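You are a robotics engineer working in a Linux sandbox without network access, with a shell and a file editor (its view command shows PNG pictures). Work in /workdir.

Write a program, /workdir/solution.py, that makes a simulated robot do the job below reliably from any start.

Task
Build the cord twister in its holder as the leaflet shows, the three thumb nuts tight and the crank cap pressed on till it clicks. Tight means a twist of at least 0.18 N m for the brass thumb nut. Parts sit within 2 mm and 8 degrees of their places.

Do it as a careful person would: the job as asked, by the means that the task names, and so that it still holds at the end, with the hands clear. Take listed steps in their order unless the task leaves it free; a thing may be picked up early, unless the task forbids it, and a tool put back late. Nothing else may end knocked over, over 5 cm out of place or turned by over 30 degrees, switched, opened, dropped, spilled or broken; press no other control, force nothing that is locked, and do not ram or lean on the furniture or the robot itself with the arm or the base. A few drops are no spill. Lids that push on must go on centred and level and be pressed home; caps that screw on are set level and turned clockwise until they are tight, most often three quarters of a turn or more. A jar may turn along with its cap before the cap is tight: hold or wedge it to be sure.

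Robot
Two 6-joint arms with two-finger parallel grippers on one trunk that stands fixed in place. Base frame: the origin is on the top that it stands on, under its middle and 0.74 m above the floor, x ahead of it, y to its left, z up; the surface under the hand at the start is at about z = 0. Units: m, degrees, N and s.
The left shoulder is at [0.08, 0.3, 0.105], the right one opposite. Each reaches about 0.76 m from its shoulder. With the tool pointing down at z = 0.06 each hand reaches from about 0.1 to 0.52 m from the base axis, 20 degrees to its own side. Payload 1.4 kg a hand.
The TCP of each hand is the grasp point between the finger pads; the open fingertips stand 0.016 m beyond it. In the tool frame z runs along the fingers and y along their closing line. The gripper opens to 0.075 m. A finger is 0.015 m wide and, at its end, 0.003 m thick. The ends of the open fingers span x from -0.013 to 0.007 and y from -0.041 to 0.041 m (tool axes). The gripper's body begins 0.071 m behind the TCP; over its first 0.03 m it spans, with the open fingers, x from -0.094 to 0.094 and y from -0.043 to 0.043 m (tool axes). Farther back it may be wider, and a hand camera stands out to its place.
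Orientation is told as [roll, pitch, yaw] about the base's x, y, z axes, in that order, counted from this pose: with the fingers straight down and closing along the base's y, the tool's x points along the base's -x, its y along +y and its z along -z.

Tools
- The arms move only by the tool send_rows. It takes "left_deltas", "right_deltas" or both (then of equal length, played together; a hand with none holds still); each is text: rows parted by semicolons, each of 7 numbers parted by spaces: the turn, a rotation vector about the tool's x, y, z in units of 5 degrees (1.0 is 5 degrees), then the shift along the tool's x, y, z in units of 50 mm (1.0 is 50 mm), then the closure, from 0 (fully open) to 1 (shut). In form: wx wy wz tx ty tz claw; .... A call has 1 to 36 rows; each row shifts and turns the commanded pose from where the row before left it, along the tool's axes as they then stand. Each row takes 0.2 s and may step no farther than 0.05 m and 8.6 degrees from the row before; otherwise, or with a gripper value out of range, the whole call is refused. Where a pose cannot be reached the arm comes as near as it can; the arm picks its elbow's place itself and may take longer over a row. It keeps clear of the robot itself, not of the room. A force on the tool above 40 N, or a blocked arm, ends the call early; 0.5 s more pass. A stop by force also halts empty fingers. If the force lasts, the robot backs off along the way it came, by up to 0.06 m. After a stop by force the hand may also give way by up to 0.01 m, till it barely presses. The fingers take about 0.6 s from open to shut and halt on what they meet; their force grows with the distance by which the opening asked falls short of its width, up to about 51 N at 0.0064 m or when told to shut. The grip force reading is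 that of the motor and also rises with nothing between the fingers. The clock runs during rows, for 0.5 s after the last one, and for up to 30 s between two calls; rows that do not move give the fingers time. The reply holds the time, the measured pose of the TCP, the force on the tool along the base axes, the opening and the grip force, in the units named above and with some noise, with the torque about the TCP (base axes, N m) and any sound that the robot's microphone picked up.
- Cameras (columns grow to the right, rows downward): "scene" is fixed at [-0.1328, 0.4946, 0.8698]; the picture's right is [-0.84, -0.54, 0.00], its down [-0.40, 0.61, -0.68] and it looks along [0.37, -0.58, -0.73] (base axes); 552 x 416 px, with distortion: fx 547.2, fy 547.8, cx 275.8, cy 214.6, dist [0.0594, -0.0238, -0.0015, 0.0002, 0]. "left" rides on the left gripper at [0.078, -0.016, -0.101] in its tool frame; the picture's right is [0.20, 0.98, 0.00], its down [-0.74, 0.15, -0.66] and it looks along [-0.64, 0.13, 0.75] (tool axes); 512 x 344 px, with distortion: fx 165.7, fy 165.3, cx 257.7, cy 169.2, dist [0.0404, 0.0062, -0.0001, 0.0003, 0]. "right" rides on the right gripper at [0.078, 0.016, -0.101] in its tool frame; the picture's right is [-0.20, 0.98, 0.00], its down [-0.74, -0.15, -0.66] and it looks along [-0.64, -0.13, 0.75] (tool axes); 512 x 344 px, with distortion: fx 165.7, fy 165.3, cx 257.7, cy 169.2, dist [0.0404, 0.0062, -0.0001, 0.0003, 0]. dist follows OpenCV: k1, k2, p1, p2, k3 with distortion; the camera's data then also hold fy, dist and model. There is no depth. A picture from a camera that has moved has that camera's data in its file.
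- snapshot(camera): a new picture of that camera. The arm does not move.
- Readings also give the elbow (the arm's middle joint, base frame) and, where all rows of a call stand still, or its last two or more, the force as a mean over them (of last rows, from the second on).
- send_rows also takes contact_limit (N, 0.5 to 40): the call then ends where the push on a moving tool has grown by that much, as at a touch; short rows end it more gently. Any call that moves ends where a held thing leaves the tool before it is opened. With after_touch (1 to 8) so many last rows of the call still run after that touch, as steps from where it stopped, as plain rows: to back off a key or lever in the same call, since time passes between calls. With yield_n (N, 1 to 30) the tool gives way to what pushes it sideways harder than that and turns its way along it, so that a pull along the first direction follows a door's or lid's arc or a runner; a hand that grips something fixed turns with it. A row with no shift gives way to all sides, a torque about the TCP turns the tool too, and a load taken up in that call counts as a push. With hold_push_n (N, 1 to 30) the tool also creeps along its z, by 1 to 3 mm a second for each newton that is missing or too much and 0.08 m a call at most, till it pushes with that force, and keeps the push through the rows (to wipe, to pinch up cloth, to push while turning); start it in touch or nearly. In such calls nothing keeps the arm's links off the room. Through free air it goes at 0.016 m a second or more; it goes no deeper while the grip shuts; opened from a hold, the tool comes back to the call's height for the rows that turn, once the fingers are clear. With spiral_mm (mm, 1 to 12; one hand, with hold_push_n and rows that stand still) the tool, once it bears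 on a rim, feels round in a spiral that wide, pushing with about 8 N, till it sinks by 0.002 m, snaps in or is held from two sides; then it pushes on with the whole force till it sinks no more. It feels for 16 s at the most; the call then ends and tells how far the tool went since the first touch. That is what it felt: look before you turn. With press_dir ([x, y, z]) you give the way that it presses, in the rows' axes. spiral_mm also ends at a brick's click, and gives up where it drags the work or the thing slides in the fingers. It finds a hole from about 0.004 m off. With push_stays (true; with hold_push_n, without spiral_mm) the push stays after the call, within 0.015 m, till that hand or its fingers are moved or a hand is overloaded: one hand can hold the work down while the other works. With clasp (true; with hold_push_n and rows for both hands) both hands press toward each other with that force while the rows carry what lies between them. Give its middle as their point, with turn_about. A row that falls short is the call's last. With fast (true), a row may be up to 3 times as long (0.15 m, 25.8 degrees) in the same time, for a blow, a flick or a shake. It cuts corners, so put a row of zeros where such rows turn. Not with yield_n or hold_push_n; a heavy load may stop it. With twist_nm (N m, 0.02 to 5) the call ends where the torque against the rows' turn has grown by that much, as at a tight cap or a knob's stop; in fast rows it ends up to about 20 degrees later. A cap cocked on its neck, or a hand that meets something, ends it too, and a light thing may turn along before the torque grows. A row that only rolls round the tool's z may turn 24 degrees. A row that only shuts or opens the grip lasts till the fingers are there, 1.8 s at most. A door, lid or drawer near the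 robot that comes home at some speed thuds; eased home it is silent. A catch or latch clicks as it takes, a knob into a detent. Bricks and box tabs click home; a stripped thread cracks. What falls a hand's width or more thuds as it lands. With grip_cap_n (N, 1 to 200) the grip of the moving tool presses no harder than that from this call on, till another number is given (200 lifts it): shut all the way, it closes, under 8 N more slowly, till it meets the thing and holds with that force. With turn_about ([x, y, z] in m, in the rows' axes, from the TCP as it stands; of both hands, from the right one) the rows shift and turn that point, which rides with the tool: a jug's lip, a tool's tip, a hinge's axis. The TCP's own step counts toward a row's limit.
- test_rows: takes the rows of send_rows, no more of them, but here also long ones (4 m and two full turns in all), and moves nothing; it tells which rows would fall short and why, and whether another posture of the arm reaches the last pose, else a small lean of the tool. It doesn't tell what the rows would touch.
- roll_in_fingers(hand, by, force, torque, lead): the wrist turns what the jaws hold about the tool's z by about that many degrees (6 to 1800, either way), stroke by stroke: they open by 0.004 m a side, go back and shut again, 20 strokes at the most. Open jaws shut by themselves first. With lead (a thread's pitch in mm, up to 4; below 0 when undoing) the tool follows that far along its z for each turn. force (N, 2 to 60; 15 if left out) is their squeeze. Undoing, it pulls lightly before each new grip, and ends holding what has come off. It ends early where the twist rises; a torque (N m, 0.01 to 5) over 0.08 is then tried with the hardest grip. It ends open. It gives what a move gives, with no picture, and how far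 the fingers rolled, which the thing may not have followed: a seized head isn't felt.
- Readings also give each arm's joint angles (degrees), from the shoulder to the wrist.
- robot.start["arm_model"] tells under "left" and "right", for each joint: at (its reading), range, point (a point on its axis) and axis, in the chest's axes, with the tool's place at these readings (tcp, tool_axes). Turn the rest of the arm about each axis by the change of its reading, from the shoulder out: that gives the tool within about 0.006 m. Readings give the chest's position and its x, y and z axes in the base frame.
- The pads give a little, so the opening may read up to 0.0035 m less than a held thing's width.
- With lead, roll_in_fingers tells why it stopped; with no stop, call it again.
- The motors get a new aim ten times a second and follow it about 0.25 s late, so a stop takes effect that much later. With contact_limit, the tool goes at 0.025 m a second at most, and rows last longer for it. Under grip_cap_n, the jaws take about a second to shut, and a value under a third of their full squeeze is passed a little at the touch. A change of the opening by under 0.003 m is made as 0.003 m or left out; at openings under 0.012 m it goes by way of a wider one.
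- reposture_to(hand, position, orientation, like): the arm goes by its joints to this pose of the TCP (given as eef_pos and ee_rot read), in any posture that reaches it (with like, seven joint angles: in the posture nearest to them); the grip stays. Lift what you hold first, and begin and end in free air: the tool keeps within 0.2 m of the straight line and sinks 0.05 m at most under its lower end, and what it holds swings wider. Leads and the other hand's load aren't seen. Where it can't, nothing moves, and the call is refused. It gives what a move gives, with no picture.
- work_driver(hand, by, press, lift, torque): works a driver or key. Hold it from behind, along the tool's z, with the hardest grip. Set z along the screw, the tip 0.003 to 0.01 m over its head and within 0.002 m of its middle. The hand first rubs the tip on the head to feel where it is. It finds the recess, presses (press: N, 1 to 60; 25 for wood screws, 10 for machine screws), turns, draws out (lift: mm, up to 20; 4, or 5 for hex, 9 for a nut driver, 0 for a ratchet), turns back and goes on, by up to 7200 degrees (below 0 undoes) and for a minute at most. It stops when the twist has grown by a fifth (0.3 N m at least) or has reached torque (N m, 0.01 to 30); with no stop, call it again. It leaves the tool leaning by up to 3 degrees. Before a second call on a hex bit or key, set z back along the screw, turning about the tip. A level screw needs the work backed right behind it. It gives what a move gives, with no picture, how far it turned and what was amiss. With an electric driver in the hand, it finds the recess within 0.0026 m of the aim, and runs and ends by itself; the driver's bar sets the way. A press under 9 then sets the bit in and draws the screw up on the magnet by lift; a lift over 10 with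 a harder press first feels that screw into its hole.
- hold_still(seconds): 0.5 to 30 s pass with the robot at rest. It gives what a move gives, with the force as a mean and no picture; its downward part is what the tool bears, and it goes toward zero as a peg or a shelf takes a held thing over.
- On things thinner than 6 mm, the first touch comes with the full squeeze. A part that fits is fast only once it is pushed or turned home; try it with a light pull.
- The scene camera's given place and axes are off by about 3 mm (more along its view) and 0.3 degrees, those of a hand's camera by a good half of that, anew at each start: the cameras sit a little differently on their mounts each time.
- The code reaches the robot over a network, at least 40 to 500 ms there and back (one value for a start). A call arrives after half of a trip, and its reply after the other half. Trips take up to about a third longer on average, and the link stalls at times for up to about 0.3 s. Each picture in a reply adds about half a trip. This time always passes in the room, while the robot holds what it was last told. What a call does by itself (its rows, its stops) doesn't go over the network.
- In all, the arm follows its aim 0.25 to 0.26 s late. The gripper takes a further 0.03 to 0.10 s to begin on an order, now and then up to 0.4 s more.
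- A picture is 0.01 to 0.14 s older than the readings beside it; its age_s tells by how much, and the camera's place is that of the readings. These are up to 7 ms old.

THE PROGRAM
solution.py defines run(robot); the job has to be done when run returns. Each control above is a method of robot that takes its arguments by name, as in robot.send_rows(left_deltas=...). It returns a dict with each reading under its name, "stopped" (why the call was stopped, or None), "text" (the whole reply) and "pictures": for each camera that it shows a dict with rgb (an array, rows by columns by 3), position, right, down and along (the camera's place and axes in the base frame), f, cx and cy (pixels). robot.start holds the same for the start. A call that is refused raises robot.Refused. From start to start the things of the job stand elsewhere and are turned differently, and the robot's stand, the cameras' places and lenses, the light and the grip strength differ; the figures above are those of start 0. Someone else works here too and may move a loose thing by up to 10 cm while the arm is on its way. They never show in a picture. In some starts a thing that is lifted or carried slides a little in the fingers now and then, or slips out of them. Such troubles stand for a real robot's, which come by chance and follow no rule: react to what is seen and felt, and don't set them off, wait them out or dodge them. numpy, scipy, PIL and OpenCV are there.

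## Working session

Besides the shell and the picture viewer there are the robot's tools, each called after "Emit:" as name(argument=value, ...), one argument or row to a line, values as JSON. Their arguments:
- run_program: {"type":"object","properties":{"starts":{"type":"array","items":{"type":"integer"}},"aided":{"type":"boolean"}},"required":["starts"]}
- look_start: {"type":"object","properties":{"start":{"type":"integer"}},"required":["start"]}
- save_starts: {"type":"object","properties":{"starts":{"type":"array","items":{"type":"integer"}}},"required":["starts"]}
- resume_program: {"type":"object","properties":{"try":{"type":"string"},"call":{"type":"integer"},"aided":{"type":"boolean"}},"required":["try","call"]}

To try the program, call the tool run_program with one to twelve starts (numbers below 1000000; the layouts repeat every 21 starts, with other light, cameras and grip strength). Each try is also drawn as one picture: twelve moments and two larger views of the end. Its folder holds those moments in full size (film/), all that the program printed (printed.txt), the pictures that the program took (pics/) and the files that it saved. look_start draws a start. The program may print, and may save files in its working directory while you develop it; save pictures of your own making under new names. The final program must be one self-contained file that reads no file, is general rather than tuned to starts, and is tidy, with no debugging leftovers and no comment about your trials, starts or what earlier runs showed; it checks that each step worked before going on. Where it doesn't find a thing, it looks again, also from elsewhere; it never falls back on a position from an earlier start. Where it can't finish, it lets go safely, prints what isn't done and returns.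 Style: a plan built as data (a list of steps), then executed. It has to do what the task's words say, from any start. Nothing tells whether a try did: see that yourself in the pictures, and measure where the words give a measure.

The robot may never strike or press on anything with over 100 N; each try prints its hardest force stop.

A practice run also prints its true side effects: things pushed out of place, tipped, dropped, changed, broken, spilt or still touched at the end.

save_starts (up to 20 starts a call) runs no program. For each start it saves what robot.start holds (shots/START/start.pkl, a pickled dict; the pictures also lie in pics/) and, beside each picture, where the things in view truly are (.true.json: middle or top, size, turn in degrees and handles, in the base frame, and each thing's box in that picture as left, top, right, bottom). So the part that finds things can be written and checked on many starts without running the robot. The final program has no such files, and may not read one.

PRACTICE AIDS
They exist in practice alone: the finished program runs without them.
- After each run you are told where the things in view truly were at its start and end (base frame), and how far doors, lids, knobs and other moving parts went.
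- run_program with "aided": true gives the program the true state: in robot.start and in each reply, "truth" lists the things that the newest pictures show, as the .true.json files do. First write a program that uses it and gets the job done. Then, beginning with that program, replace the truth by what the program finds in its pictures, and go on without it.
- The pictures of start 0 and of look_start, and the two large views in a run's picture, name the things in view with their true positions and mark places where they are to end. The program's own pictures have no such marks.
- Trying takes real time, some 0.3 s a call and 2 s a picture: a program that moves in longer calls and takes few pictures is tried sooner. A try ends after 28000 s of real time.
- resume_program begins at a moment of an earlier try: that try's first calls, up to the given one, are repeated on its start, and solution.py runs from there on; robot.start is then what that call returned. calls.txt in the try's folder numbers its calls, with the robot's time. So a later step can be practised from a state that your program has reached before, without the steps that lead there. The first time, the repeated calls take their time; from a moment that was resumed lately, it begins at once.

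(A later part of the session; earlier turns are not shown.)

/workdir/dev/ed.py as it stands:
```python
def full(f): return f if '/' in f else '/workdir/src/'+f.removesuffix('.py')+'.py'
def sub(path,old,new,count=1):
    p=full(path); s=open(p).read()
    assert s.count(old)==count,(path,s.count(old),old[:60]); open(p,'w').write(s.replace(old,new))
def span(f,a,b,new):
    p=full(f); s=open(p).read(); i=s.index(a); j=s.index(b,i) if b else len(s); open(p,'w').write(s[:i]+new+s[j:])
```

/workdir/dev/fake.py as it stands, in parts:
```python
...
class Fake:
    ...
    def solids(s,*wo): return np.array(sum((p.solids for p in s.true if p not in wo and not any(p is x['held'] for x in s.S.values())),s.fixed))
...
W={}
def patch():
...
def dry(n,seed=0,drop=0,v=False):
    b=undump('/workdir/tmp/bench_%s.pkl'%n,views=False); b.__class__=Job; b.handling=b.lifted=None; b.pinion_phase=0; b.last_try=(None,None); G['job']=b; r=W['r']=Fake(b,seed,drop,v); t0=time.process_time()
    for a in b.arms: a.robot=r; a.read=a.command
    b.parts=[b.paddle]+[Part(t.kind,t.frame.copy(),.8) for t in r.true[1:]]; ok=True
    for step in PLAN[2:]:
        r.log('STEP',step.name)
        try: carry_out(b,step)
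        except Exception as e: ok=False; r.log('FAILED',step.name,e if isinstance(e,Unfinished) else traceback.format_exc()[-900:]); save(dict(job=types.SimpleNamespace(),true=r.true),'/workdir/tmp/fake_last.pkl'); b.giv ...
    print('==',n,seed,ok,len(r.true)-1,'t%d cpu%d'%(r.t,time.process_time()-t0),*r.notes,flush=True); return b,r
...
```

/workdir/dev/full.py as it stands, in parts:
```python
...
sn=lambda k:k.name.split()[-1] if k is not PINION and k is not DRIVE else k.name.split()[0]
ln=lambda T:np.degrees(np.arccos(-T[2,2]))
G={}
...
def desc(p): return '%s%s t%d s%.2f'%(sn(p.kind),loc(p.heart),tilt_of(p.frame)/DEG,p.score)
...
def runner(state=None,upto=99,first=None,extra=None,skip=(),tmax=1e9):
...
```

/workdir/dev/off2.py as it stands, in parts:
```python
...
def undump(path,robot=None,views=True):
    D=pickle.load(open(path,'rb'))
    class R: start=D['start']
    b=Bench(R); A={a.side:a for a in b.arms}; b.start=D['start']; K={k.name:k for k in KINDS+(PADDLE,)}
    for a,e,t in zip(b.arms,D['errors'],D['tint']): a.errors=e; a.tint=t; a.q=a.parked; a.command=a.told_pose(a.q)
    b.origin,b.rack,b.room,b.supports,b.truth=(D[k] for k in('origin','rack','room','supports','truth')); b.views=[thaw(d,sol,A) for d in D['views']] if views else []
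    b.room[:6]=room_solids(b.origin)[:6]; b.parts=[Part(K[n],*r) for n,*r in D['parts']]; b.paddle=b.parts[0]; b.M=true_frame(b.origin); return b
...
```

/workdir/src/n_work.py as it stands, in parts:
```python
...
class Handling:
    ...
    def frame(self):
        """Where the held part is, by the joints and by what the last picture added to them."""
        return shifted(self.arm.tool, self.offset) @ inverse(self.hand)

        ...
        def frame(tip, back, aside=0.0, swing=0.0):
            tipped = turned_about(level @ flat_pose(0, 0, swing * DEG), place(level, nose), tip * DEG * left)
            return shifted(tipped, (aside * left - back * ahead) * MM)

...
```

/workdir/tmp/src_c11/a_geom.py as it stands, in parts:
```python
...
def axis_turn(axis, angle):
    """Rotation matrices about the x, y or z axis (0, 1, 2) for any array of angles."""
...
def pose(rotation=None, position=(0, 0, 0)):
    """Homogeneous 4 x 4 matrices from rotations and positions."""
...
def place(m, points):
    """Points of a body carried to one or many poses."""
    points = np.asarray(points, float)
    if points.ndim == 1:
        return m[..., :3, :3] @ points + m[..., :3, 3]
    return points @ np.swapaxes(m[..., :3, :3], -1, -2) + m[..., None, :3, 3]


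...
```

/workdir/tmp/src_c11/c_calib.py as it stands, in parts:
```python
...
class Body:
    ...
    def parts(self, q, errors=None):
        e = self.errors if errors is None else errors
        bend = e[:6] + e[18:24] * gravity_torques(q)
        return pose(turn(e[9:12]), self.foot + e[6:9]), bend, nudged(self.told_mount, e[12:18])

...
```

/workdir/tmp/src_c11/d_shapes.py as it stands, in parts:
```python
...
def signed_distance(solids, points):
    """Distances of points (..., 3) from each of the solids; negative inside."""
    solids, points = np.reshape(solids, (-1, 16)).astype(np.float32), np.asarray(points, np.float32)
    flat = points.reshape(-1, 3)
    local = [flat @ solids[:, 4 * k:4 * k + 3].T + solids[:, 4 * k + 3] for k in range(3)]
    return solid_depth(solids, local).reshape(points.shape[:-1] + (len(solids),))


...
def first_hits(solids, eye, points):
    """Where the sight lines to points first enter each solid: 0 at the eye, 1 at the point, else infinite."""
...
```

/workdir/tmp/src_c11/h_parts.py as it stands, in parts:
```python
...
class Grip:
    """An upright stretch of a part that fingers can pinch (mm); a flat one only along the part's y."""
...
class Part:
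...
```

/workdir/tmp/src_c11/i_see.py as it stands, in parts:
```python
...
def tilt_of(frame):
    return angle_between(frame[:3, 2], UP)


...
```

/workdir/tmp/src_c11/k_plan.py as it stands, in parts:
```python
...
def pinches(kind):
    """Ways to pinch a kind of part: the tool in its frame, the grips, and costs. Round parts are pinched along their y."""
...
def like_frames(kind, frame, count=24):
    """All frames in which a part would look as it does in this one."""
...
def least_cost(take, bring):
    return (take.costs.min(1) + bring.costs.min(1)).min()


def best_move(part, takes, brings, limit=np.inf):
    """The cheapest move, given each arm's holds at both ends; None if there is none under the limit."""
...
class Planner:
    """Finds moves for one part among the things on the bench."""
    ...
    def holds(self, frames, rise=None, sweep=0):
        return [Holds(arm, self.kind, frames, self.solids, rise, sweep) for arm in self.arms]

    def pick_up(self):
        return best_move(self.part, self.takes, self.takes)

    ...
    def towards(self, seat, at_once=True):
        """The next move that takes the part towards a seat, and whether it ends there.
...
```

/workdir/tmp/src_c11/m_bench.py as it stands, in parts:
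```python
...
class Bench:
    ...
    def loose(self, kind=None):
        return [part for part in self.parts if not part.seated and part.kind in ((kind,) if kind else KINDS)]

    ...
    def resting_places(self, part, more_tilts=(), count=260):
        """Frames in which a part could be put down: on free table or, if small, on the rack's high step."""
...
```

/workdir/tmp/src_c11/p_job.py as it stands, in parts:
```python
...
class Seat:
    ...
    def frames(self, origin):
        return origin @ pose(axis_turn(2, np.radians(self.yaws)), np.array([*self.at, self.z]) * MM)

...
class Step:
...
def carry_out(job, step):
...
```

```bash
cd /workdir; sed -n 1,250p src/k_plan.py
```

```text
# ---------------------------------------------------------------- choosing a grasp

APPROACH = 35 * MM
LET_GO = 6 * MM
SPARE_OPENINGS = np.array([14, 8, 5]) * MM
RELAY_RISE = 15 * MM
NUT_OPENING = 36 * MM


@dataclass
class Move:
    """How one arm takes a part and where it brings it. The ways are offsets from the tool's poses."""

    arm: Arm
    part: Part
    grip: Grip
    hand: np.ndarray
    cost: float
    start: np.ndarray
    opening: float
    way_in: np.ndarray
    way_up: np.ndarray
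    goal: np.ndarray
    way_out: np.ndarray


def spins(count):
    return pose(axis_turn(2, np.arange(count) * 2 * math.pi / count))


@functools.lru_cache(maxsize=None)
def pinches(kind):
    """Ways to pinch a kind of part: the tool in its frame, the grips, and costs. Round parts are pinched along their y."""
    found = []
    for grip in kind.grips:
        leans = np.arange(-180, 180, 7.5) if kind.round else np.arange(-90, 91, 15) if grip.dislike > 3 else np.arange(-45, 46, 7.5)
        heights = np.linspace(*grip.z, 3 + int(np.ptp(grip.z) / 16))
        lean, height, depth = (column.ravel() for column in np.meshgrid(np.radians(leans), heights, (5, 9, 12, 14)))
        rotations = axis_turn(1, lean) @ TOOL_DOWN
        hands = pose(rotations, (height[:, None] * UP - rotations[..., 2] * depth[:, None]) * MM)
        x, _, z = np.moveaxis(place(inverse(hands), np.linspace(*grip.z, 40)[:, None] * UP * MM), -1, 0) / MM
        contact = ((z < 15) & (z > -8) & (x < 5.5) & (x > -5 - (16 - z) / 3)).mean(1) * np.ptp(grip.z)
        costs = grip.dislike + 0.3 * ramp(contact, 14, 7) + 3 * ramp(contact, 6, 3) ** 2
        if grip.lean is not None:
            costs += np.abs(lean / DEG - grip.lean) / 8
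        for spin in spins(1 if kind.round else 2 if grip.flat else 18):
            spun = shifted(spin @ hands, grip.x * MM * EX)
            good = (contact > 3) & (hand_cloud(round(grip.width + 3), 1).clearance(spun, kind.solids(WORLD)) > 0.9 * MM)
            found.append((spun[good], np.full(good.sum(), grip), costs[good]))
    return joined(found)


def like_frames(kind, frame, count=24):
    """All frames in which a part would look as it does in this one."""
    if not kind.round:
        return frame[None]
    axis = frame[:3, 2]
    level = unit(np.cross(UP, axis) + 1e-6 * unit(np.cross(axis, frame[:3, 0])))
    frames = pose(np.stack([np.cross(level, axis), level, axis], 1), frame[:3, 3]) @ spins(count)
    return np.concatenate([frames, frames @ pose(TOOL_DOWN, kind.height * UP)]) if kind.either_way_up else frames


def tightness(room):
    """The cost of passing something closely."""
    return np.where(room > 0.6 * MM, 4 * ramp(room, 3.5 * MM, 0.6 * MM) ** 2 + 0.5 * ramp(room, 8 * MM, 0), np.inf)


def awkwardness(arm, tools):
    """The cost of tool poses for an arm: leaning, stretching, nearing the joints' limits, and a flat line of sight."""
    q = arm.joints(tools)
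    slack = arm.slack(q)
    cost = (1.5 * ramp(slack, 9 * DEG, 2 * DEG) ** 2 + ramp(q[..., 2], 65 * DEG, 25 * DEG) + 0.2 * ramp(np.abs(q[..., 4]), 0, 60 * DEG)
            + 0.6 * (1 + tools[..., 2, 2]) + 2 * ramp(tools[..., 2, :3] @ arm.told_mount[:3, 3], 85 * MM, 10 * MM))
    return np.where(slack > 2 * DEG, cost, np.inf)


def clearest_way(arm, tool, ways, solids, opening, load=None):
    """Of straight ways from a tool pose, the one of least cost, and that cost."""
    shares = np.array([0.15, 0.3, 0.5, 0.75, 1])[:, None]
    q = arm.joints(shifted(tool, np.array(ways)[:, None] * shares))
    room = arm.clearance(np.nan_to_num(q), solids, opening).reshape(len(ways), -1)
    costs = tightness(room.min(1)) + 2 * ramp(room[:, -1], 12 * MM, 0) + np.where(arm.slack(q).min(1) > DEG, 0, np.inf)
    if load:
        room = load.clearance(shifted(tool, np.array([0 * UP, *ways])[:, None] * shares), solids).reshape(-1, len(shares))
        costs += 3 * ramp(room[1:].min(1), min(room[0, 0], 0), min(room[0, 0], 0) - 3 * MM) + ramp(room[1:, -1], 8 * MM, 0)
    return ways[costs.argmin()], costs.min()


class Holds:
    """The costs for an arm of each pinch at each of some frames: to take a part there or, given a rise, to bring it there.

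    The costs start as lower bounds. Only the promising ones are checked, first for room, then for ways in and out.
    """

    def __init__(self, arm, kind, frames, solids, rise=None, sweep=0, choices=None):
        self.arm, self.kind, self.frames, self.solids, self.rise = arm, kind, frames, solids, rise
        self.hands, self.grips, costs = choices or pinches(kind)
        tilts = frames[:, 2] @ self.hands
        corners = np.concatenate([corners.reshape(-1, 3) for corners, _ in hand_pieces(0.02, arm.sign)])
        self.over_table = tightness((tilts[..., :3] @ corners.T).min(-1) + tilts[..., 3])
        pinch, frame = np.nonzero((tilts[..., 2] < -0.3) & (self.over_table < np.inf))
        tools = frames[frame] @ self.hands[pinch]
        own = awkwardness(arm, tools)
        own = own / 2 + costs[pinch] if rise is None else np.maximum(own, awkwardness(arm, shifted(tools, rise * UP)))
        if sweep:
            turns = pose(axis_turn(2, np.outer((1, -1), np.linspace(0, sweep, 5))))[:, :, None]
            own = np.maximum(own, awkwardness(arm, shifted(frames[frame] @ turns @ self.hands[pinch], rise * UP / 2)).max(1).min(0))
        self.costs = np.full(tilts.shape[:2], np.inf)
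        self.costs[pinch, frame] = own + self.over_table[pinch, frame]
        self.openings, self.ways = np.zeros(self.costs.shape), {}

    def shun(self, failures):
        """Makes tool poses near those of failed grasps dearer."""
        for failed in failures:
            near = inverse(failed) @ self.frames @ self.hands[:, None]
            self.costs += 2.5 * (norm(near[..., :3, 3]) < 25 * MM) * (np.trace(near[..., :3, :3], axis1=-2, axis2=-1) > 2.8)

    def check_room(self, pinch, frame):
        q = self.arm.joints(self.frames[frame] @ self.hands[pinch])
        openings = self.grips[pinch[0]].width * MM + (SPARE_OPENINGS if self.rise is None else np.array([LET_GO]))
        costs = np.array([tightness(self.arm.clearance(q, self.solids, opening)) + extra for opening, extra in zip(openings, (0, 0.6, 2))])
        self.costs[pinch, frame] += costs.min(0) - self.over_table[pinch, frame]
        self.openings[pinch, frame] = openings[costs.argmin(0)]

    def check_ways(self, pinch, frame):
        arm, tool, width = self.arm, self.frames[frame] @ self.hands[pinch], self.grips[pinch].width * MM
        backs = [APPROACH * unit(share * UP - (1 - share) * tool[:3, 2]) for share in (0, 0.5, 1)]
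        with_part = np.concatenate([self.solids, self.kind.solids(self.frames[frame])])
        empty, first = clearest_way(arm, tool, backs + [0.6 * way for way in backs], with_part, self.openings[pinch, frame])
        if self.rise is None:
            load, lifts = Cloud(place(inverse(self.hands[pinch]), self.kind.points)), [0.7 * way for way in backs[::-1]]
            sunk = self.kind.points[signed_distance(self.solids, place(self.frames[frame], self.kind.points)).min(1) < -2.5 * MM]
            if len(sunk) and self.frames[frame][2, 2] > 0.9:
                lifts = [(sunk[:, 2].max() + 20 * MM) * UP]
            laden, second = clearest_way(arm, tool, lifts, self.solids, width, load)
        else:
            laden, second = clearest_way(arm, tool, [self.rise * UP], self.solids, width)
            second = max(second, tightness(arm.clearance(arm.joints(tool), self.solids, width)[0]))
        self.ways[pinch, frame] = empty, laden
        self.costs[pinch, frame] += (first + second) / 2 - 0.5

    def best(self, other):
        """The best pinch and frame together with the holds at the move's other end; None if that took more checking."""
        total = self.costs + other.costs.min(1, keepdims=True)
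        best = np.unravel_index(total.argmin(), total.shape)
        if best in self.ways or total[best] == np.inf:
            return best
        if self.openings[best]:
            self.check_ways(*best)
        else:
            total[(self.openings > 0) | (self.grips != self.grips[best[0]])[:, None]] = np.inf
            self.check_room(*np.unravel_index(np.argsort(total, None, "stable")[:min(64, np.isfinite(total).sum())], total.shape))
        return None


def least_cost(take, bring):
    return (take.costs.min(1) + bring.costs.min(1)).min()


def best_move(part, takes, brings, limit=np.inf):
    """The cheapest move, given each arm's holds at both ends; None if there is none under the limit."""
    for _ in range(300):
        take, bring = min(zip(takes, brings), key=lambda ends: least_cost(*ends))
        if least_cost(take, bring) >= limit:
            return None
        first = take.best(bring)
        last = first and bring.best(take)
        if last and first[0] == last[0]:
            return Move(take.arm, part, take.grips[first[0]], take.hands[first[0]], least_cost(take, bring), take.frames[first[1]],
                        take.openings[first], *take.ways[first], bring.frames[last[1]], bring.ways[last][0])
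    return None


class Planner:
    """Finds moves for one part among the things on the bench."""

    def __init__(self, bench, part, solids=None, arms=None):
        self.bench, self.part, self.kind, self.arms = bench, part, part.kind, arms or bench.free_arms
        self.solids = bench.solids(part) if solids is None else solids
        self.takes = self.holds(like_frames(part.kind, part.frame))
        for holds in self.takes:
            holds.shun(bench.failed_grasps)

    def holds(self, frames, rise=None, sweep=0):
        return [Holds(arm, self.kind, frames, self.solids, rise, sweep) for arm in self.arms]

    def pick_up(self):
        return best_move(self.part, self.takes, self.takes)

    def grasp_cost(self):
        move = self.pick_up()
        return move.cost / 2 if move else 20

    def shove(self):
        """A push with closed fingers that gives the part more room: the arm, the tool's four poses, and the part's shift."""
        part, solids, draw = self.part, self.solids, self.bench.random.uniform
        offsets, cloud, best = place(part.frame, self.kind.points) - part.heart, Cloud(self.kind.points), (np.inf, None)
        for way in heading(draw(0, 1) + np.arange(12) * 30 * DEG):
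            room = cloud.clearance(shifted(part.frame, (np.arange(0, 51, 5)[:, None] * way + 3 * UP) * MM), solids)
            shift = 5 * MM * (np.cumprod(room > min(room[0], MM) - 1.5 * MM).sum() - 1) * way
            rotations = tool_rotation(draw(-math.pi, math.pi, 1500), draw(-0.9, 0.9, 1500), draw(-0.7, 0.7, 1500))
            tips = pose(rotations, part.heart + max(offsets[:, 2].min() + 6 * MM, -4 * MM) * UP - 16 * MM * rotations[..., 2])
            start = shifted(tips, ((offsets @ way).min() - draw(4, 12, (1500, 1)) * MM) * way)
            end = shifted(tips, shift - (self.kind.lead.span + 4) * MM * way)
            tools = np.stack([shifted(start, APPROACH * UP), start, end, shifted(end, APPROACH * UP - 3 * MM * way)], 1)
            for arm in self.arms if norm(shift) > 12 * MM else []:
                costs = awkwardness(arm, tools).max(1)
                some = np.argsort(costs)[:min(150, np.isfinite(costs).sum())]
                q = arm.joints(tools[some])
                way_down = np.linspace(q[:, 0], q[:, 1], 3), np.r_[solids, part.solids]
                way_on = np.concatenate([np.linspace(q[:, 1], q[:, 2], 4), q[None, :, 3]]), solids
                costs = costs[some] + sum(tightness(arm.clearance(path, things, 0).reshape(path.shape[:2]).min(0)) for path, things in (way_down, way_on))
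                if len(some) and costs.min() < best[0]:
                    cost = costs.min() + Planner(self.bench, Part(self.kind, shifted(part.frame, shift)), solids).grasp_cost() - 40 * norm(shift) + 2
                    best = min(best, (cost, (arm, tools[some[costs.argmin()]], shift)), key=lambda choice: choice[0])
        return best[1]

    def towards(self, seat, at_once=True):
        """The next move that takes the part towards a seat, and whether it ends there.

        Where no single grasp serves well, the part is first put down elsewhere, turned so that the next grasp does.
        """
        part, takes = self.part, self.takes
        seats = self.holds(seat.frames(self.bench.origin), seat.rise * MM, seat.sweep * DEG)
        best = best_move(part, takes, seats) if at_once else None
        direct, limit = True, best.cost - 2.5 if best else np.inf
        if limit < 1.5:
            return best, direct
        stops = [[self.holds(like_frames(self.kind, frame, 8 if abs(frame[2, 2]) > 0.9 else 2), rise) for rise in (RELAY_RISE, None)]
                 for frame in self.bench.resting_places(part)]

        def onward(stop):
            return min(min(map(least_cost, stop[1], seats)), 9 + 2 * min(np.sort(holds.costs.min(1))[:60].clip(0, 5).mean() for holds in stop[1]))

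        for _ in range(min(25, len(stops))):
            bounds = [min(map(least_cost, takes, stop[0])) + onward(stop) for stop in stops]
            if min(bounds) >= limit - 0.3:
                break
            stop = stops.pop(np.argmin(bounds))
            move = best_move(part, takes, stop[0], limit - onward(stop))
            if move:
                best_move(part, stop[1], seats, limit - move.cost)
                if move.cost + onward(stop) < limit:
                    best, direct, limit = move, False, move.cost + onward(stop)
        return best, direct


def widest_stroke(arm, part, solids):
```

```bash
cd /workdir; export OMP_NUM_THREADS=1 OPENBLAS_NUM_THREADS=1; timeout 70 python dev/fake.py 43 2 0.1 v | head -30; grep -n "BUSH = " -A3 src/h_parts.py; grep -n "RACK_SPOTS =" src/*.py
```

```text
   0     0 STEP lift the paddle off parts under it
  16    32 STEP clear the holder
  16    32 PLAN nut[ 7 80 18] t0 s0.80 right c1.2 g26 o34 to [-179 -202    0] t0 relay 3s
  32    61 STEP paddle in its holder
  53   119 STEP find the other parts
  53   119 STEP bush 1
  53   119 PLAN bush[-53 238  13] t0 s0.80 right c3.8 g17 o31 to [36  0 51] t0 direct 1s
  75   148 STEP bush 2
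  75   148 PLAN bush[147  58   9] t0 s0.80 right c3.5 g17 o31 to [-18  31  51] t0 direct 1s
  83   159 DROP bush[159  62   7] t180 s1.00
  83   159 TROUBLE bush 2: the right arm was stopped: the held thing left the tool
  95   183 PLAN bush[115 269  13] t0 s0.80 left c1.4 g17 o31 to [-18  31  51] t0 direct 0s
 118   214 STEP bush 3
 118   214 PLAN bush[159  62   7] t180 s0.80 left c7.2 g17 o31 to [ 15 167  60] t180 relay 5s
 133   233 PLAN NONE bush[ 15 167  51] t180 s0.80 direct 4s
 133   233 SHOVE bush[ 15 167  51] t180 s0.80 ('left', array([-48.7,  11.5,   0. ])) 8s
 151   269 PLAN bush[-34 179  12] t180 s0.80 left c3.5 g17 o31 to [ 15 222  60] t180 relay 5s
 166   292 PLAN NONE bush[ 15 222  51] t180 s0.80 direct 5s
 166   292 SHOVE bush[ 15 222  51] t180 s0.80 ('left', array([-41.9,  27.3,   0. ])) 6s
 184   332 PLAN bush[-27 250  11] t180 s0.80 right c4.9 g17 o31 to [ 15 167  60] t180 relay 5s
 200   359 PLAN NONE bush[ 15 167  51] t180 s0.80 direct 5s
 200   359 SHOVE bush[ 15 167  51] t180 s0.80 ('right', array([45.8, 20.1,  0. ])) 5s
 206   380 TROUBLE bush 3: no good hold was found for a brass bush
117:BUSH = Kind("brass bush", 3, (Piece(BRASS, (8, 16.5), 8.3), Piece(BRASS, (0, 8), 5.6)),
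118-            ((16.5, 3.2, 0, 0), (0, 3.2, 0, 0)), (Grip(17, (8, 16.5)),), (0, 71, 90, 180), (35, 130))
119-PINION = Kind("pinion spindle", 3, (Piece(CREAM, (36, 45.5), 14, teeth=12), Piece(CREAM, (45.5, 54.7), 6.6), Piece(STEEL, (0, 36), 2.8)),
120-              (), (Grip(28, (36, 45.5)), Grip(13.5, (45.5, 54.7), dislike=1.8)), (73, 90, 180), (0, 40, 115))
src/g_paddle.py:8:RACK_SPOTS = np.array([(15, 167, 44), (15, 222, 44)])
```

```bash
cd /workdir; cat > tmp/t104.py <<'E'
import sys;sys.path.insert(0,'/workdir/dev')
from fake import *
b=undump('/workdir/tmp/bench_43.pkl',views=False); G['job']=b
b.parts=[b.paddle]
p=Part(BUSH,b.rack@pose(TOOL_DOWN,np.array([15,167,60.5])*MM)); b.parts.append(p)
P=Planner(b,p)
print('takes',[(h.arm.side,np.sort(h.costs.min(1))[:60:10]) for h in P.takes])
m=P.pick_up(); print(m and (m.cost,m.arm.side,ln(m.start@m.hand)))
hands,grips,costs=pinches(BUSH)
for h in P.takes:
    ok=np.isfinite(h.costs).any(1); print(h.arm.side,np.unique(np.rint(np.degrees(np.arccos(-hands[ok,2,2])))))
seats=P.holds(BUSH_SEATS[0].frames(b.origin),BUSH_SEATS[0].rise*MM)
for h in seats:
    ok=np.isfinite(h.costs).any(1); print('seat',h.arm.side,np.unique(np.rint(np.degrees(np.arccos(-hands[ok,2,2])))))
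F=b.resting_places(p); print(len(F),np.unique(np.rint([tilt_of(f)/DEG for f in F]),return_counts=True))
for t in (0,71,90,180):
  for high in (0,1):
    f=[f for f in F if abs(tilt_of(f)/DEG-t)<1 and (f[2,3]>.04)==high][:6]
    for x in f[:3]:
        br=P.holds(like_frames(BUSH,x,8 if abs(x[2,2])>.9 else 2),RELAY_RISE)
        lb=min(map(least_cost,P.takes,br)); m=best_move(p,P.takes,br)
        print(t,high,'%.1f'%lb,m and '%.1f'%m.cost)
t=time.time(); print(P.towards(BUSH_SEATS[0])[0] is None,time.time()-t)
E
OMP_NUM_THREADS=1 python tmp/t104.py
```

```text
takes [('right', array([0.3, 0.3, 0.3, 0.4, 0.4, 0.5])), ('left', array([0.2, 0.2, 0.2, 0.3, 0.3, 0.3]))]
(np.float64(2.2713119008994833), 'left', np.float64(0.11785209271107801))
right [112. 120. 128. 135. 142. 150. 158. 165. 172.]
left [112. 120. 128. 135. 142. 150. 158. 165. 172. 180.]
seat right [ 0.  8. 15. 23. 30. 38. 45. 52. 60. 68.]
seat left [ 0.  8. 15. 23. 30. 38. 45. 52. 60. 68.]
226 (array([  0.,  71.,  90., 180.]), array([46, 48, 85, 47]))
0 0 inf None
0 0 inf None
0 0 inf None
0 1 inf None
0 1 inf None
0 1 inf None
71 0 inf None
71 0 inf None
71 0 inf None
71 1 3.9 None
71 1 6.7 None
71 1 inf None
90 0 2.2 None
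90 0 inf None
90 0 inf None
90 1 1.8 None
90 1 4.3 None
90 1 2.0 None
180 0 3.5 3.4
180 0 3.5 None
180 0 3.5 3.4
180 1 1.1 2.5
180 1 1.1 2.5
180 1 1.1 2.5
True 6.510256767272949
```

```bash
cd /workdir; sed -n 112,132p src/h_parts.py; sed -n '/^class Grip/,/^class Kind/p' src/h_parts.py; python - <<'E'
import sys;sys.path.insert(0,'/workdir/dev')
from ed import *
sub('h_parts','(Grip(17, (8, 16.5)),), (0, 71','(Grip(17, (8, 16.5)), Grip(11.5, (0, 8), dislike=1.5)), (0, 71')
E
OMP_NUM_THREADS=1 python tmp/t104.py
```

```text
                seen = in_sight(self.bulk, eye, points)
                edges.append((points[seen], tangents[seen] * (-1 if upward else 1), np.tile((self.colours[0], HOLE), (seen.sum(), 1))))
        return joined(edges)


BUSH = Kind("brass bush", 3, (Piece(BRASS, (8, 16.5), 8.3), Piece(BRASS, (0, 8), 5.6)),
            ((16.5, 3.2, 0, 0), (0, 3.2, 0, 0)), (Grip(17, (8, 16.5)),), (0, 71, 90, 180), (35, 130))
PINION = Kind("pinion spindle", 3, (Piece(CREAM, (36, 45.5), 14, teeth=12), Piece(CREAM, (45.5, 54.7), 6.6), Piece(STEEL, (0, 36), 2.8)),
              (), (Grip(28, (36, 45.5)), Grip(13.5, (45.5, 54.7), dislike=1.8)), (73, 90, 180), (0, 40, 115))
DRIVE = Kind("drive gear", 1, (Piece(RED, (17, 26.3), 26, teeth=24), Piece(RED, (26.3, 36), 7.3), Piece(RED, (8, 17), 7.3),
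                               Piece(STEEL, (0, 8), 4), Piece(STEEL, (36, 59), 4.9), Piece(STEEL, (59, 70), 4.2), Piece(STEEL, (70, 80), 2.9)),
             (), (Grip(10, (36, 59)),), (37,), (0, 110))
SPACER = Kind("spacer", 3, (Piece(BLACK, (0, 27.8), 6.8),), ((27.8, 3.3, 0, 0), (0, 3.3, 0, 0)), (Grip(14, (8, 28)),), (0, 90, 180), (35, 65), either_way_up=True)
COVER = Kind("gear cover", 1, (Piece(GREEN, (0, 5), 64), Piece(GREEN, (5, 19), 10.8)),
             ((19, 5.2, 0, 0), *((5, 3.4, *at) for at in STUDS)), (Grip(22, (5, 19), lean=-7.5),), (0,), (), round=False)
NUT = Kind("brass thumb nut", 3, (Piece(BRASS, (4, 14), 12.7), Piece(BRASS, (0, 4), 6.8)),
           ((14, 3.2, 0, 0), (0, 3.2, 0, 0)), (Grip(26, (4, 14)),))
CRANK = Kind("crank", 1, (Piece(BROWN, (12, 39.5), 7.5, (47, 47)), Piece(STEEL, (0, 12), x=(-9, 55.8), y=(-8.8, 8.8))), ((12, 4, 0, 0),),
             (Grip(18, (0, 12), 14, flat=True), Grip(18, (0, 12), 24, flat=True, dislike=0.3), Grip(15, (14, 39), 47, dislike=6)), (0,), (18, -18), round=False)
CAP = Kind("crank cap", 1, (Piece(BLACK, (0, 12.3), 7.9),), ((0, 3.1, 0, 0),), (Grip(16, (0, 12.3)),))
RACK = Kind("rack", 1, (Piece(WOOD, (0, 4), x=(-120, 145), y=(115, 275)), Piece(WOOD, (0, 14), x=(-120, -65), y=(115, 275)),
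class Grip:
    """An upright stretch of a part that fingers can pinch (mm); a flat one only along the part's y."""

    width: float
    z: tuple
    x: float = 0
    flat: bool = False
    dislike: float = 0
    lean: float = None


@dataclass(eq=False)
class Kind:
takes [('right', array([0.3, 0.3, 0.3, 0.4, 0.4, 0.5])), ('left', array([0.2, 0.2, 0.2, 0.3, 0.3, 0.3]))]
(np.float64(2.2713119008994833), 'left', np.float64(0.11785209271107801))
right [112. 120. 128. 135. 142. 150. 158. 165. 172.]
left [112. 120. 128. 135. 142. 150. 158. 165. 172. 180.]
seat right [ 0.  8. 15. 23. 30. 38. 45. 52. 60. 68.]
seat left [ 0.  8. 15. 23. 30. 38. 45. 52. 60. 68.]
226 (array([  0.,  71.,  90., 180.]), array([46, 48, 85, 47]))
0 0 inf None
0 0 inf None
0 0 inf None
0 1 inf None
0 1 inf None
0 1 inf None
71 0 inf None
71 0 inf None
71 0 inf None
71 1 3.9 None
71 1 6.7 None
71 1 inf None
90 0 2.2 None
90 0 inf None
90 0 inf None
90 1 1.8 None
90 1 4.3 None
90 1 2.0 None
180 0 2.5 2.1
180 0 2.5 None
180 0 2.5 2.1
180 1 1.1 1.0
180 1 1.1 1.0
180 1 1.1 1.0
True 6.02125096321106
```

```bash
cd /workdir; cat >> tmp/t104.py <<'E'
lean=np.degrees(np.arctan2(hands[:,0,2],-hands[:,2,2]))
P=Planner(b,p); k=0
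for x in [f for f in F if abs(tilt_of(f)/DEG-90)<1][:14]:
    br=P.holds(like_frames(BUSH,x,2),RELAY_RISE); l0=[least_cost(t,u) for t,u in zip(P.takes,br)]; m=best_move(p,P.takes,br)
    print(loc(x[:3,3]),np.round(l0,1),m and '%.1f'%m.cost,[(sorted({(int(round(lean[i])),grips[i].width) for i in np.flatnonzero(np.isfinite(u.costs.min(1))&(np.abs(lean)>100))}))[:9] for u in br])
for t in P.takes: print([(int(round(lean[i])),grips[i].width,round(t.costs[i].min(),1)) for i in np.flatnonzero(np.isfinite(t.costs.min(1))&(np.abs(lean)<145)&(t.openings.max(1)>0))])
E
OMP_NUM_THREADS=1 python tmp/t104.py | tail -16 | cut -c1-700 | sed 's/np.float64//g'
```

```text
[ 20 173  52] [inf 1.6] None [[], [(-135, 17), (-128, 17), (-120, 17), (-112, 17), (-105, 17), (105, 17), (112, 17), (120, 17), (128, 17)]]
[-213   66    8] [1.9 3.6] None [[(-128, 17), (-120, 17), (-112, 17), (-105, 17), (105, 17), (112, 17), (120, 17), (128, 17), (135, 17)], [(-128, 17), (-120, 17), (-112, 17), (-105, 17), (105, 17), (112, 17), (120, 17), (128, 17), (135, 17)]]
[ 10 228  52] [inf  2.] None [[], [(105, 17), (112, 17), (120, 17), (128, 17), (135, 17), (142, 17), (150, 17), (158, 17)]]
[-172  -33    8] [inf inf] None [[(-128, 17), (-120, 17), (-112, 17), (-105, 17), (105, 17), (112, 17), (120, 17), (128, 17), (135, 17)], [(-128, 17), (-120, 17), (-112, 17), (-105, 17), (105, 17), (112, 17), (120, 17), (128, 17), (135, 17)]]
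[-156   79    8] [inf inf] None [[(-105, 17)], [(105, 17), (112, 17), (120, 17), (128, 17), (135, 17)]]
[-205  144    8] [inf inf] None [[(-105, 17)], [(105, 17), (112, 17), (120, 17), (128, 17), (135, 17)]]
[-194  305    8] [inf inf] None [[], [(-128, 17), (-120, 17), (-112, 17), (-105, 17)]]
[-164  225    8] [inf inf] None [[(-128, 17), (-120, 17), (-112, 17), (-105, 17), (105, 17), (112, 17), (120, 17), (128, 17), (135, 17)], [(-128, 17), (-120, 17), (-112, 17), (-105, 17), (105, 17), (112, 17), (120, 17), (128, 17), (135, 17)]]
[-179  -97    8] [inf inf] None [[(-128, 17), (-120, 17), (-112, 17), (-105, 17)], [(105, 17), (112, 17), (120, 17), (128, 17), (135, 17)]]
[-182   97    8] [inf inf] None [[(-128, 17), (-120, 17), (-112, 17), (-105, 17), (105, 17), (112, 17), (120, 17), (128, 17), (135, 17)], [(-120, 17), (-112, 17), (-105, 17)]]
[ 16 175  52] [inf 1.4] None [[], [(-150, 17), (-142, 17), (-135, 17), (-128, 17), (-120, 17), (-112, 17), (-105, 17), (105, 17), (112, 17)]]
[-183   52    8] [inf inf] None [[(105, 17), (112, 17), (120, 17), (128, 17), (135, 17)], [(-112, 17), (-105, 17)]]
[ 20 215  52] [2.2 inf] None [[(-150, 17), (-142, 17), (158, 17)], [(-105, 17)]]
[-158   33    8] [inf inf] None [[(-120, 17), (-112, 17), (-105, 17)], [(-128, 17), (-120, 17), (-112, 17), (-105, 17), (105, 17), (112, 17), (120, 17), (128, 17), (135, 17)]]
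[(-142, 17, (6.6))]
[(142, 17, (4.5)), (135, 17, (4.4)), (-142, 17, (6.7))]
```

```bash
cd /workdir; python - <<'E'
import sys;sys.path.insert(0,'/workdir/dev')
from ed import *
sub('h_parts','(Grip(17, (8, 16.5)), Grip(11.5, (0, 8), dislike=1.5)), (0, 71','(Grip(17, (8, 16.5)),), (0, 71')
E
cat > dev/drops.py <<'E'
"each kind dropped in each rest pose at random places: python dev/drops.py BENCH seed [kinds]"
import sys;sys.path.insert(0,'/workdir/dev')
from fake import *
patch()
n,seed=sys.argv[1],int(sys.argv[2]); only=sys.argv[3].split(',') if len(sys.argv)>3 else None
rng=np.random.default_rng(seed)
for seat in (BUSH_SEATS[1],PINION_SEATS[1],DRIVE_SEAT,SPACER_SEATS[1],NUT_STARTS[1],CRANK_SEAT,CAP_SEAT):
    kind=seat.kind
    for tilt in (kind.rests if kind is not CRANK else (0,90)):
        if only and sn(kind) not in only and sn(kind)+str(tilt) not in only: continue
        for rep in range(3):
            b=undump('/workdir/tmp/bench_%s.pkl'%n,views=False); b.__class__=Job; b.handling=b.lifted=None; b.pinion_phase=0; b.last_try=(None,None); G['job']=b; r=W['r']=Fake(b,seed,0,False); t0=time.process_time()
            for a in b.arms: a.robot=r; a.read=a.command
            k=[x is seat for x in SEATS].index(True)
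            r.true=r.true[:1]+[Part(s.kind,s.frames(b.origin)[0],1,True) for s in SEATS[:k]]
            S=r.solids()
            for _ in range(9999):
                R=axis_turn(2,rng.uniform(0,7))@axis_turn(0 if kind is CRANK else 1,tilt*DEG); xy=place(b.origin,np.r_[rng.uniform((-.2,-.25),(.15,.25)) if rep else rng.uniform(-.11,.11,2),0]); F=pose(R,xy-R@kind.heart)
                top=.2-min(first_hits(S,xy+.2*UP,(xy-.8*UP)[None]).min(),.2); F[2,3]+=top-place(F,kind.points)[:,2].min(); P=place(F,kind.points)
                if signed_distance(S,P).min()>-.5*MM and signed_distance(S,P[P[:,2]<top+MM]).min(1).max()<1.5*MM and top<.1: break
            p=Part(kind,F,.8); r.true.append(p); d=desc(p)
            b.parts=[b.paddle]+[Part(t.kind,t.frame.copy(),.8,t.seated) for t in r.true[1:]]; b.missing=lambda b=b,kind=kind:[] if b.loose(kind) else [kind]
            r.log=lambda *a:a[0] in('HIT','SHOVE') and r.notes.append(a[0]); sol.TRIES=2
            try: carry_out(b,Step('x',Job.fit,seat)); ok='ok'
            except Exception as e: ok='FAILED' if isinstance(e,Unfinished) else traceback.format_exc()[-400:]
            print(d,ok,'cpu%d'%(time.process_time()-t0),*r.notes,flush=True)
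E
export OMP_NUM_THREADS=1 OPENBLAS_NUM_THREADS=1; nohup python dev/drops.py 43 0 > tmp/drops43.txt 2>&1 &
cd /workdir; cat > solution.py <<'E'
import sys;sys.path.insert(0,'/workdir/dev')
from full import *
run=runner(state={1178.9:'045_start93/s20.pkl',909.5:'045_start96/h474.pkl',1475.5:'045_start95/s21.pkl'},tmax=3000)
E
sleep 45; cat tmp/drops43.txt
```

```text
bush[ -51 -101    9] t0 s0.80 ok cpu1 bu3
bush[55 22 68] t0 s0.80 ok cpu2 bu2
bush[  86 -249   17] t0 s0.80 ok cpu1 bu1
bush[-103   51   18] t71 s0.80 ok cpu11 bu4r bu1
bush[102  21   8] t71 s0.80 ok cpu12 buX SHOVE bu12
bush[ -52 -236   16] t71 s0.80 ok cpu9 bu1r bu1
```

Emit:
resume_program(
  try="045_start93",
  call=593,
  aided=true,
)

```text
start 93: the program ran to its end; ended at 1883 s after 292 calls; force stops 0; side effects: none; picture: runs/046_start93/film.png
truly, at the start (base frame, m): brass bush middle [0.139, 0.104, 0.008], turned -125.0 degrees; pinion spindle middle [0.417, 0.194, 0.018], turned -126.0 degrees; spacer middle [0.11, -0.05, 0.014], turned -38.0 degrees; brass bush middle [0.309, 0.098, 0.012], turned -23.0 degrees; pinion spindle middle [0.15, -0.114, 0.014], turned -75.0 degrees; spacer middle [0.251, -0.235, 0.022], turned -70.0 degrees; brass bush middle [0.158, -0.061, 0.008], turned -63.0 degrees; pinion spindle middle [0.578, 0.229, 0.01], turned 41.0 degrees; spacer middle [0.161, -0.021, 0.014], turned 121.0 degrees; drive gear middle [0.482, -0.005, 0.04], turned -74.0 degrees; gear cover middle [0.381, -0.259, 0.018], turned -99.0 degrees; twister crank middle [0.479, -0.118, 0.02], turned 109.0 degrees; brass thumb nut middle [0.078, -0.124, 0.007], turned -114.0 degrees; brass thumb nut middle [0.102, -0.182, 0.007], turned -56.0 degrees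; brass thumb nut middle [0.273, -0.185, 0.012], turned 99.0 degrees; crank cap middle [0.363, -0.16, 0.007], turned 115.0 degrees
truly, at the end (base frame, m): brass bush middle [0.33, -0.024, 0.059], turned -107.0 degrees; pinion spindle middle [0.33, -0.087, 0.059], turned 113.0 degrees; spacer middle [0.374, -0.011, 0.073], turned 35.0 degrees; spacer middle [0.295, -0.055, 0.073], turned -22.0 degrees; brass bush middle [0.329, -0.087, 0.059], turned -169.0 degrees; pinion spindle middle [0.329, -0.024, 0.059], turned 54.0 degrees; drive gear middle [0.348, -0.056, 0.091], turned -93.0 degrees; gear cover middle [0.348, -0.056, 0.096], turned -90.0 degrees; twister crank middle [0.347, -0.08, 0.129], turned -93.0 degrees; brass thumb nut middle [0.373, -0.1, 0.099], turned 177.0 degrees; brass thumb nut middle [0.374, -0.01, 0.099], turned 160.0 degrees; brass thumb nut middle [0.296, -0.055, 0.099], turned -66.0 degrees; crank cap middle [0.348, -0.056, 0.13], turned -127.0 degrees; flat box lid flap middle [0.29, -0.464, 0.002], turned to 0.0 degrees (shut 90.0, open 0.0); black thumb nut middle [0.268, 0.326, 0.015], turned -90.0 degrees; flat box left lid wing middle [0.186, -0.549, 0.002], turned to 0.0 degrees (shut 90.0, open 0.0)
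truly, parts that move: flat box lid flap turns from 90 (shut) to 0 (open) degrees: 0 at the start, 0 to 0 on the way, 0 at the end; flat box left lid wing turns from 90 (shut) to 0 (open) degrees: 0 at the start, 0 to 0 on the way, 0 at the end
ok
```

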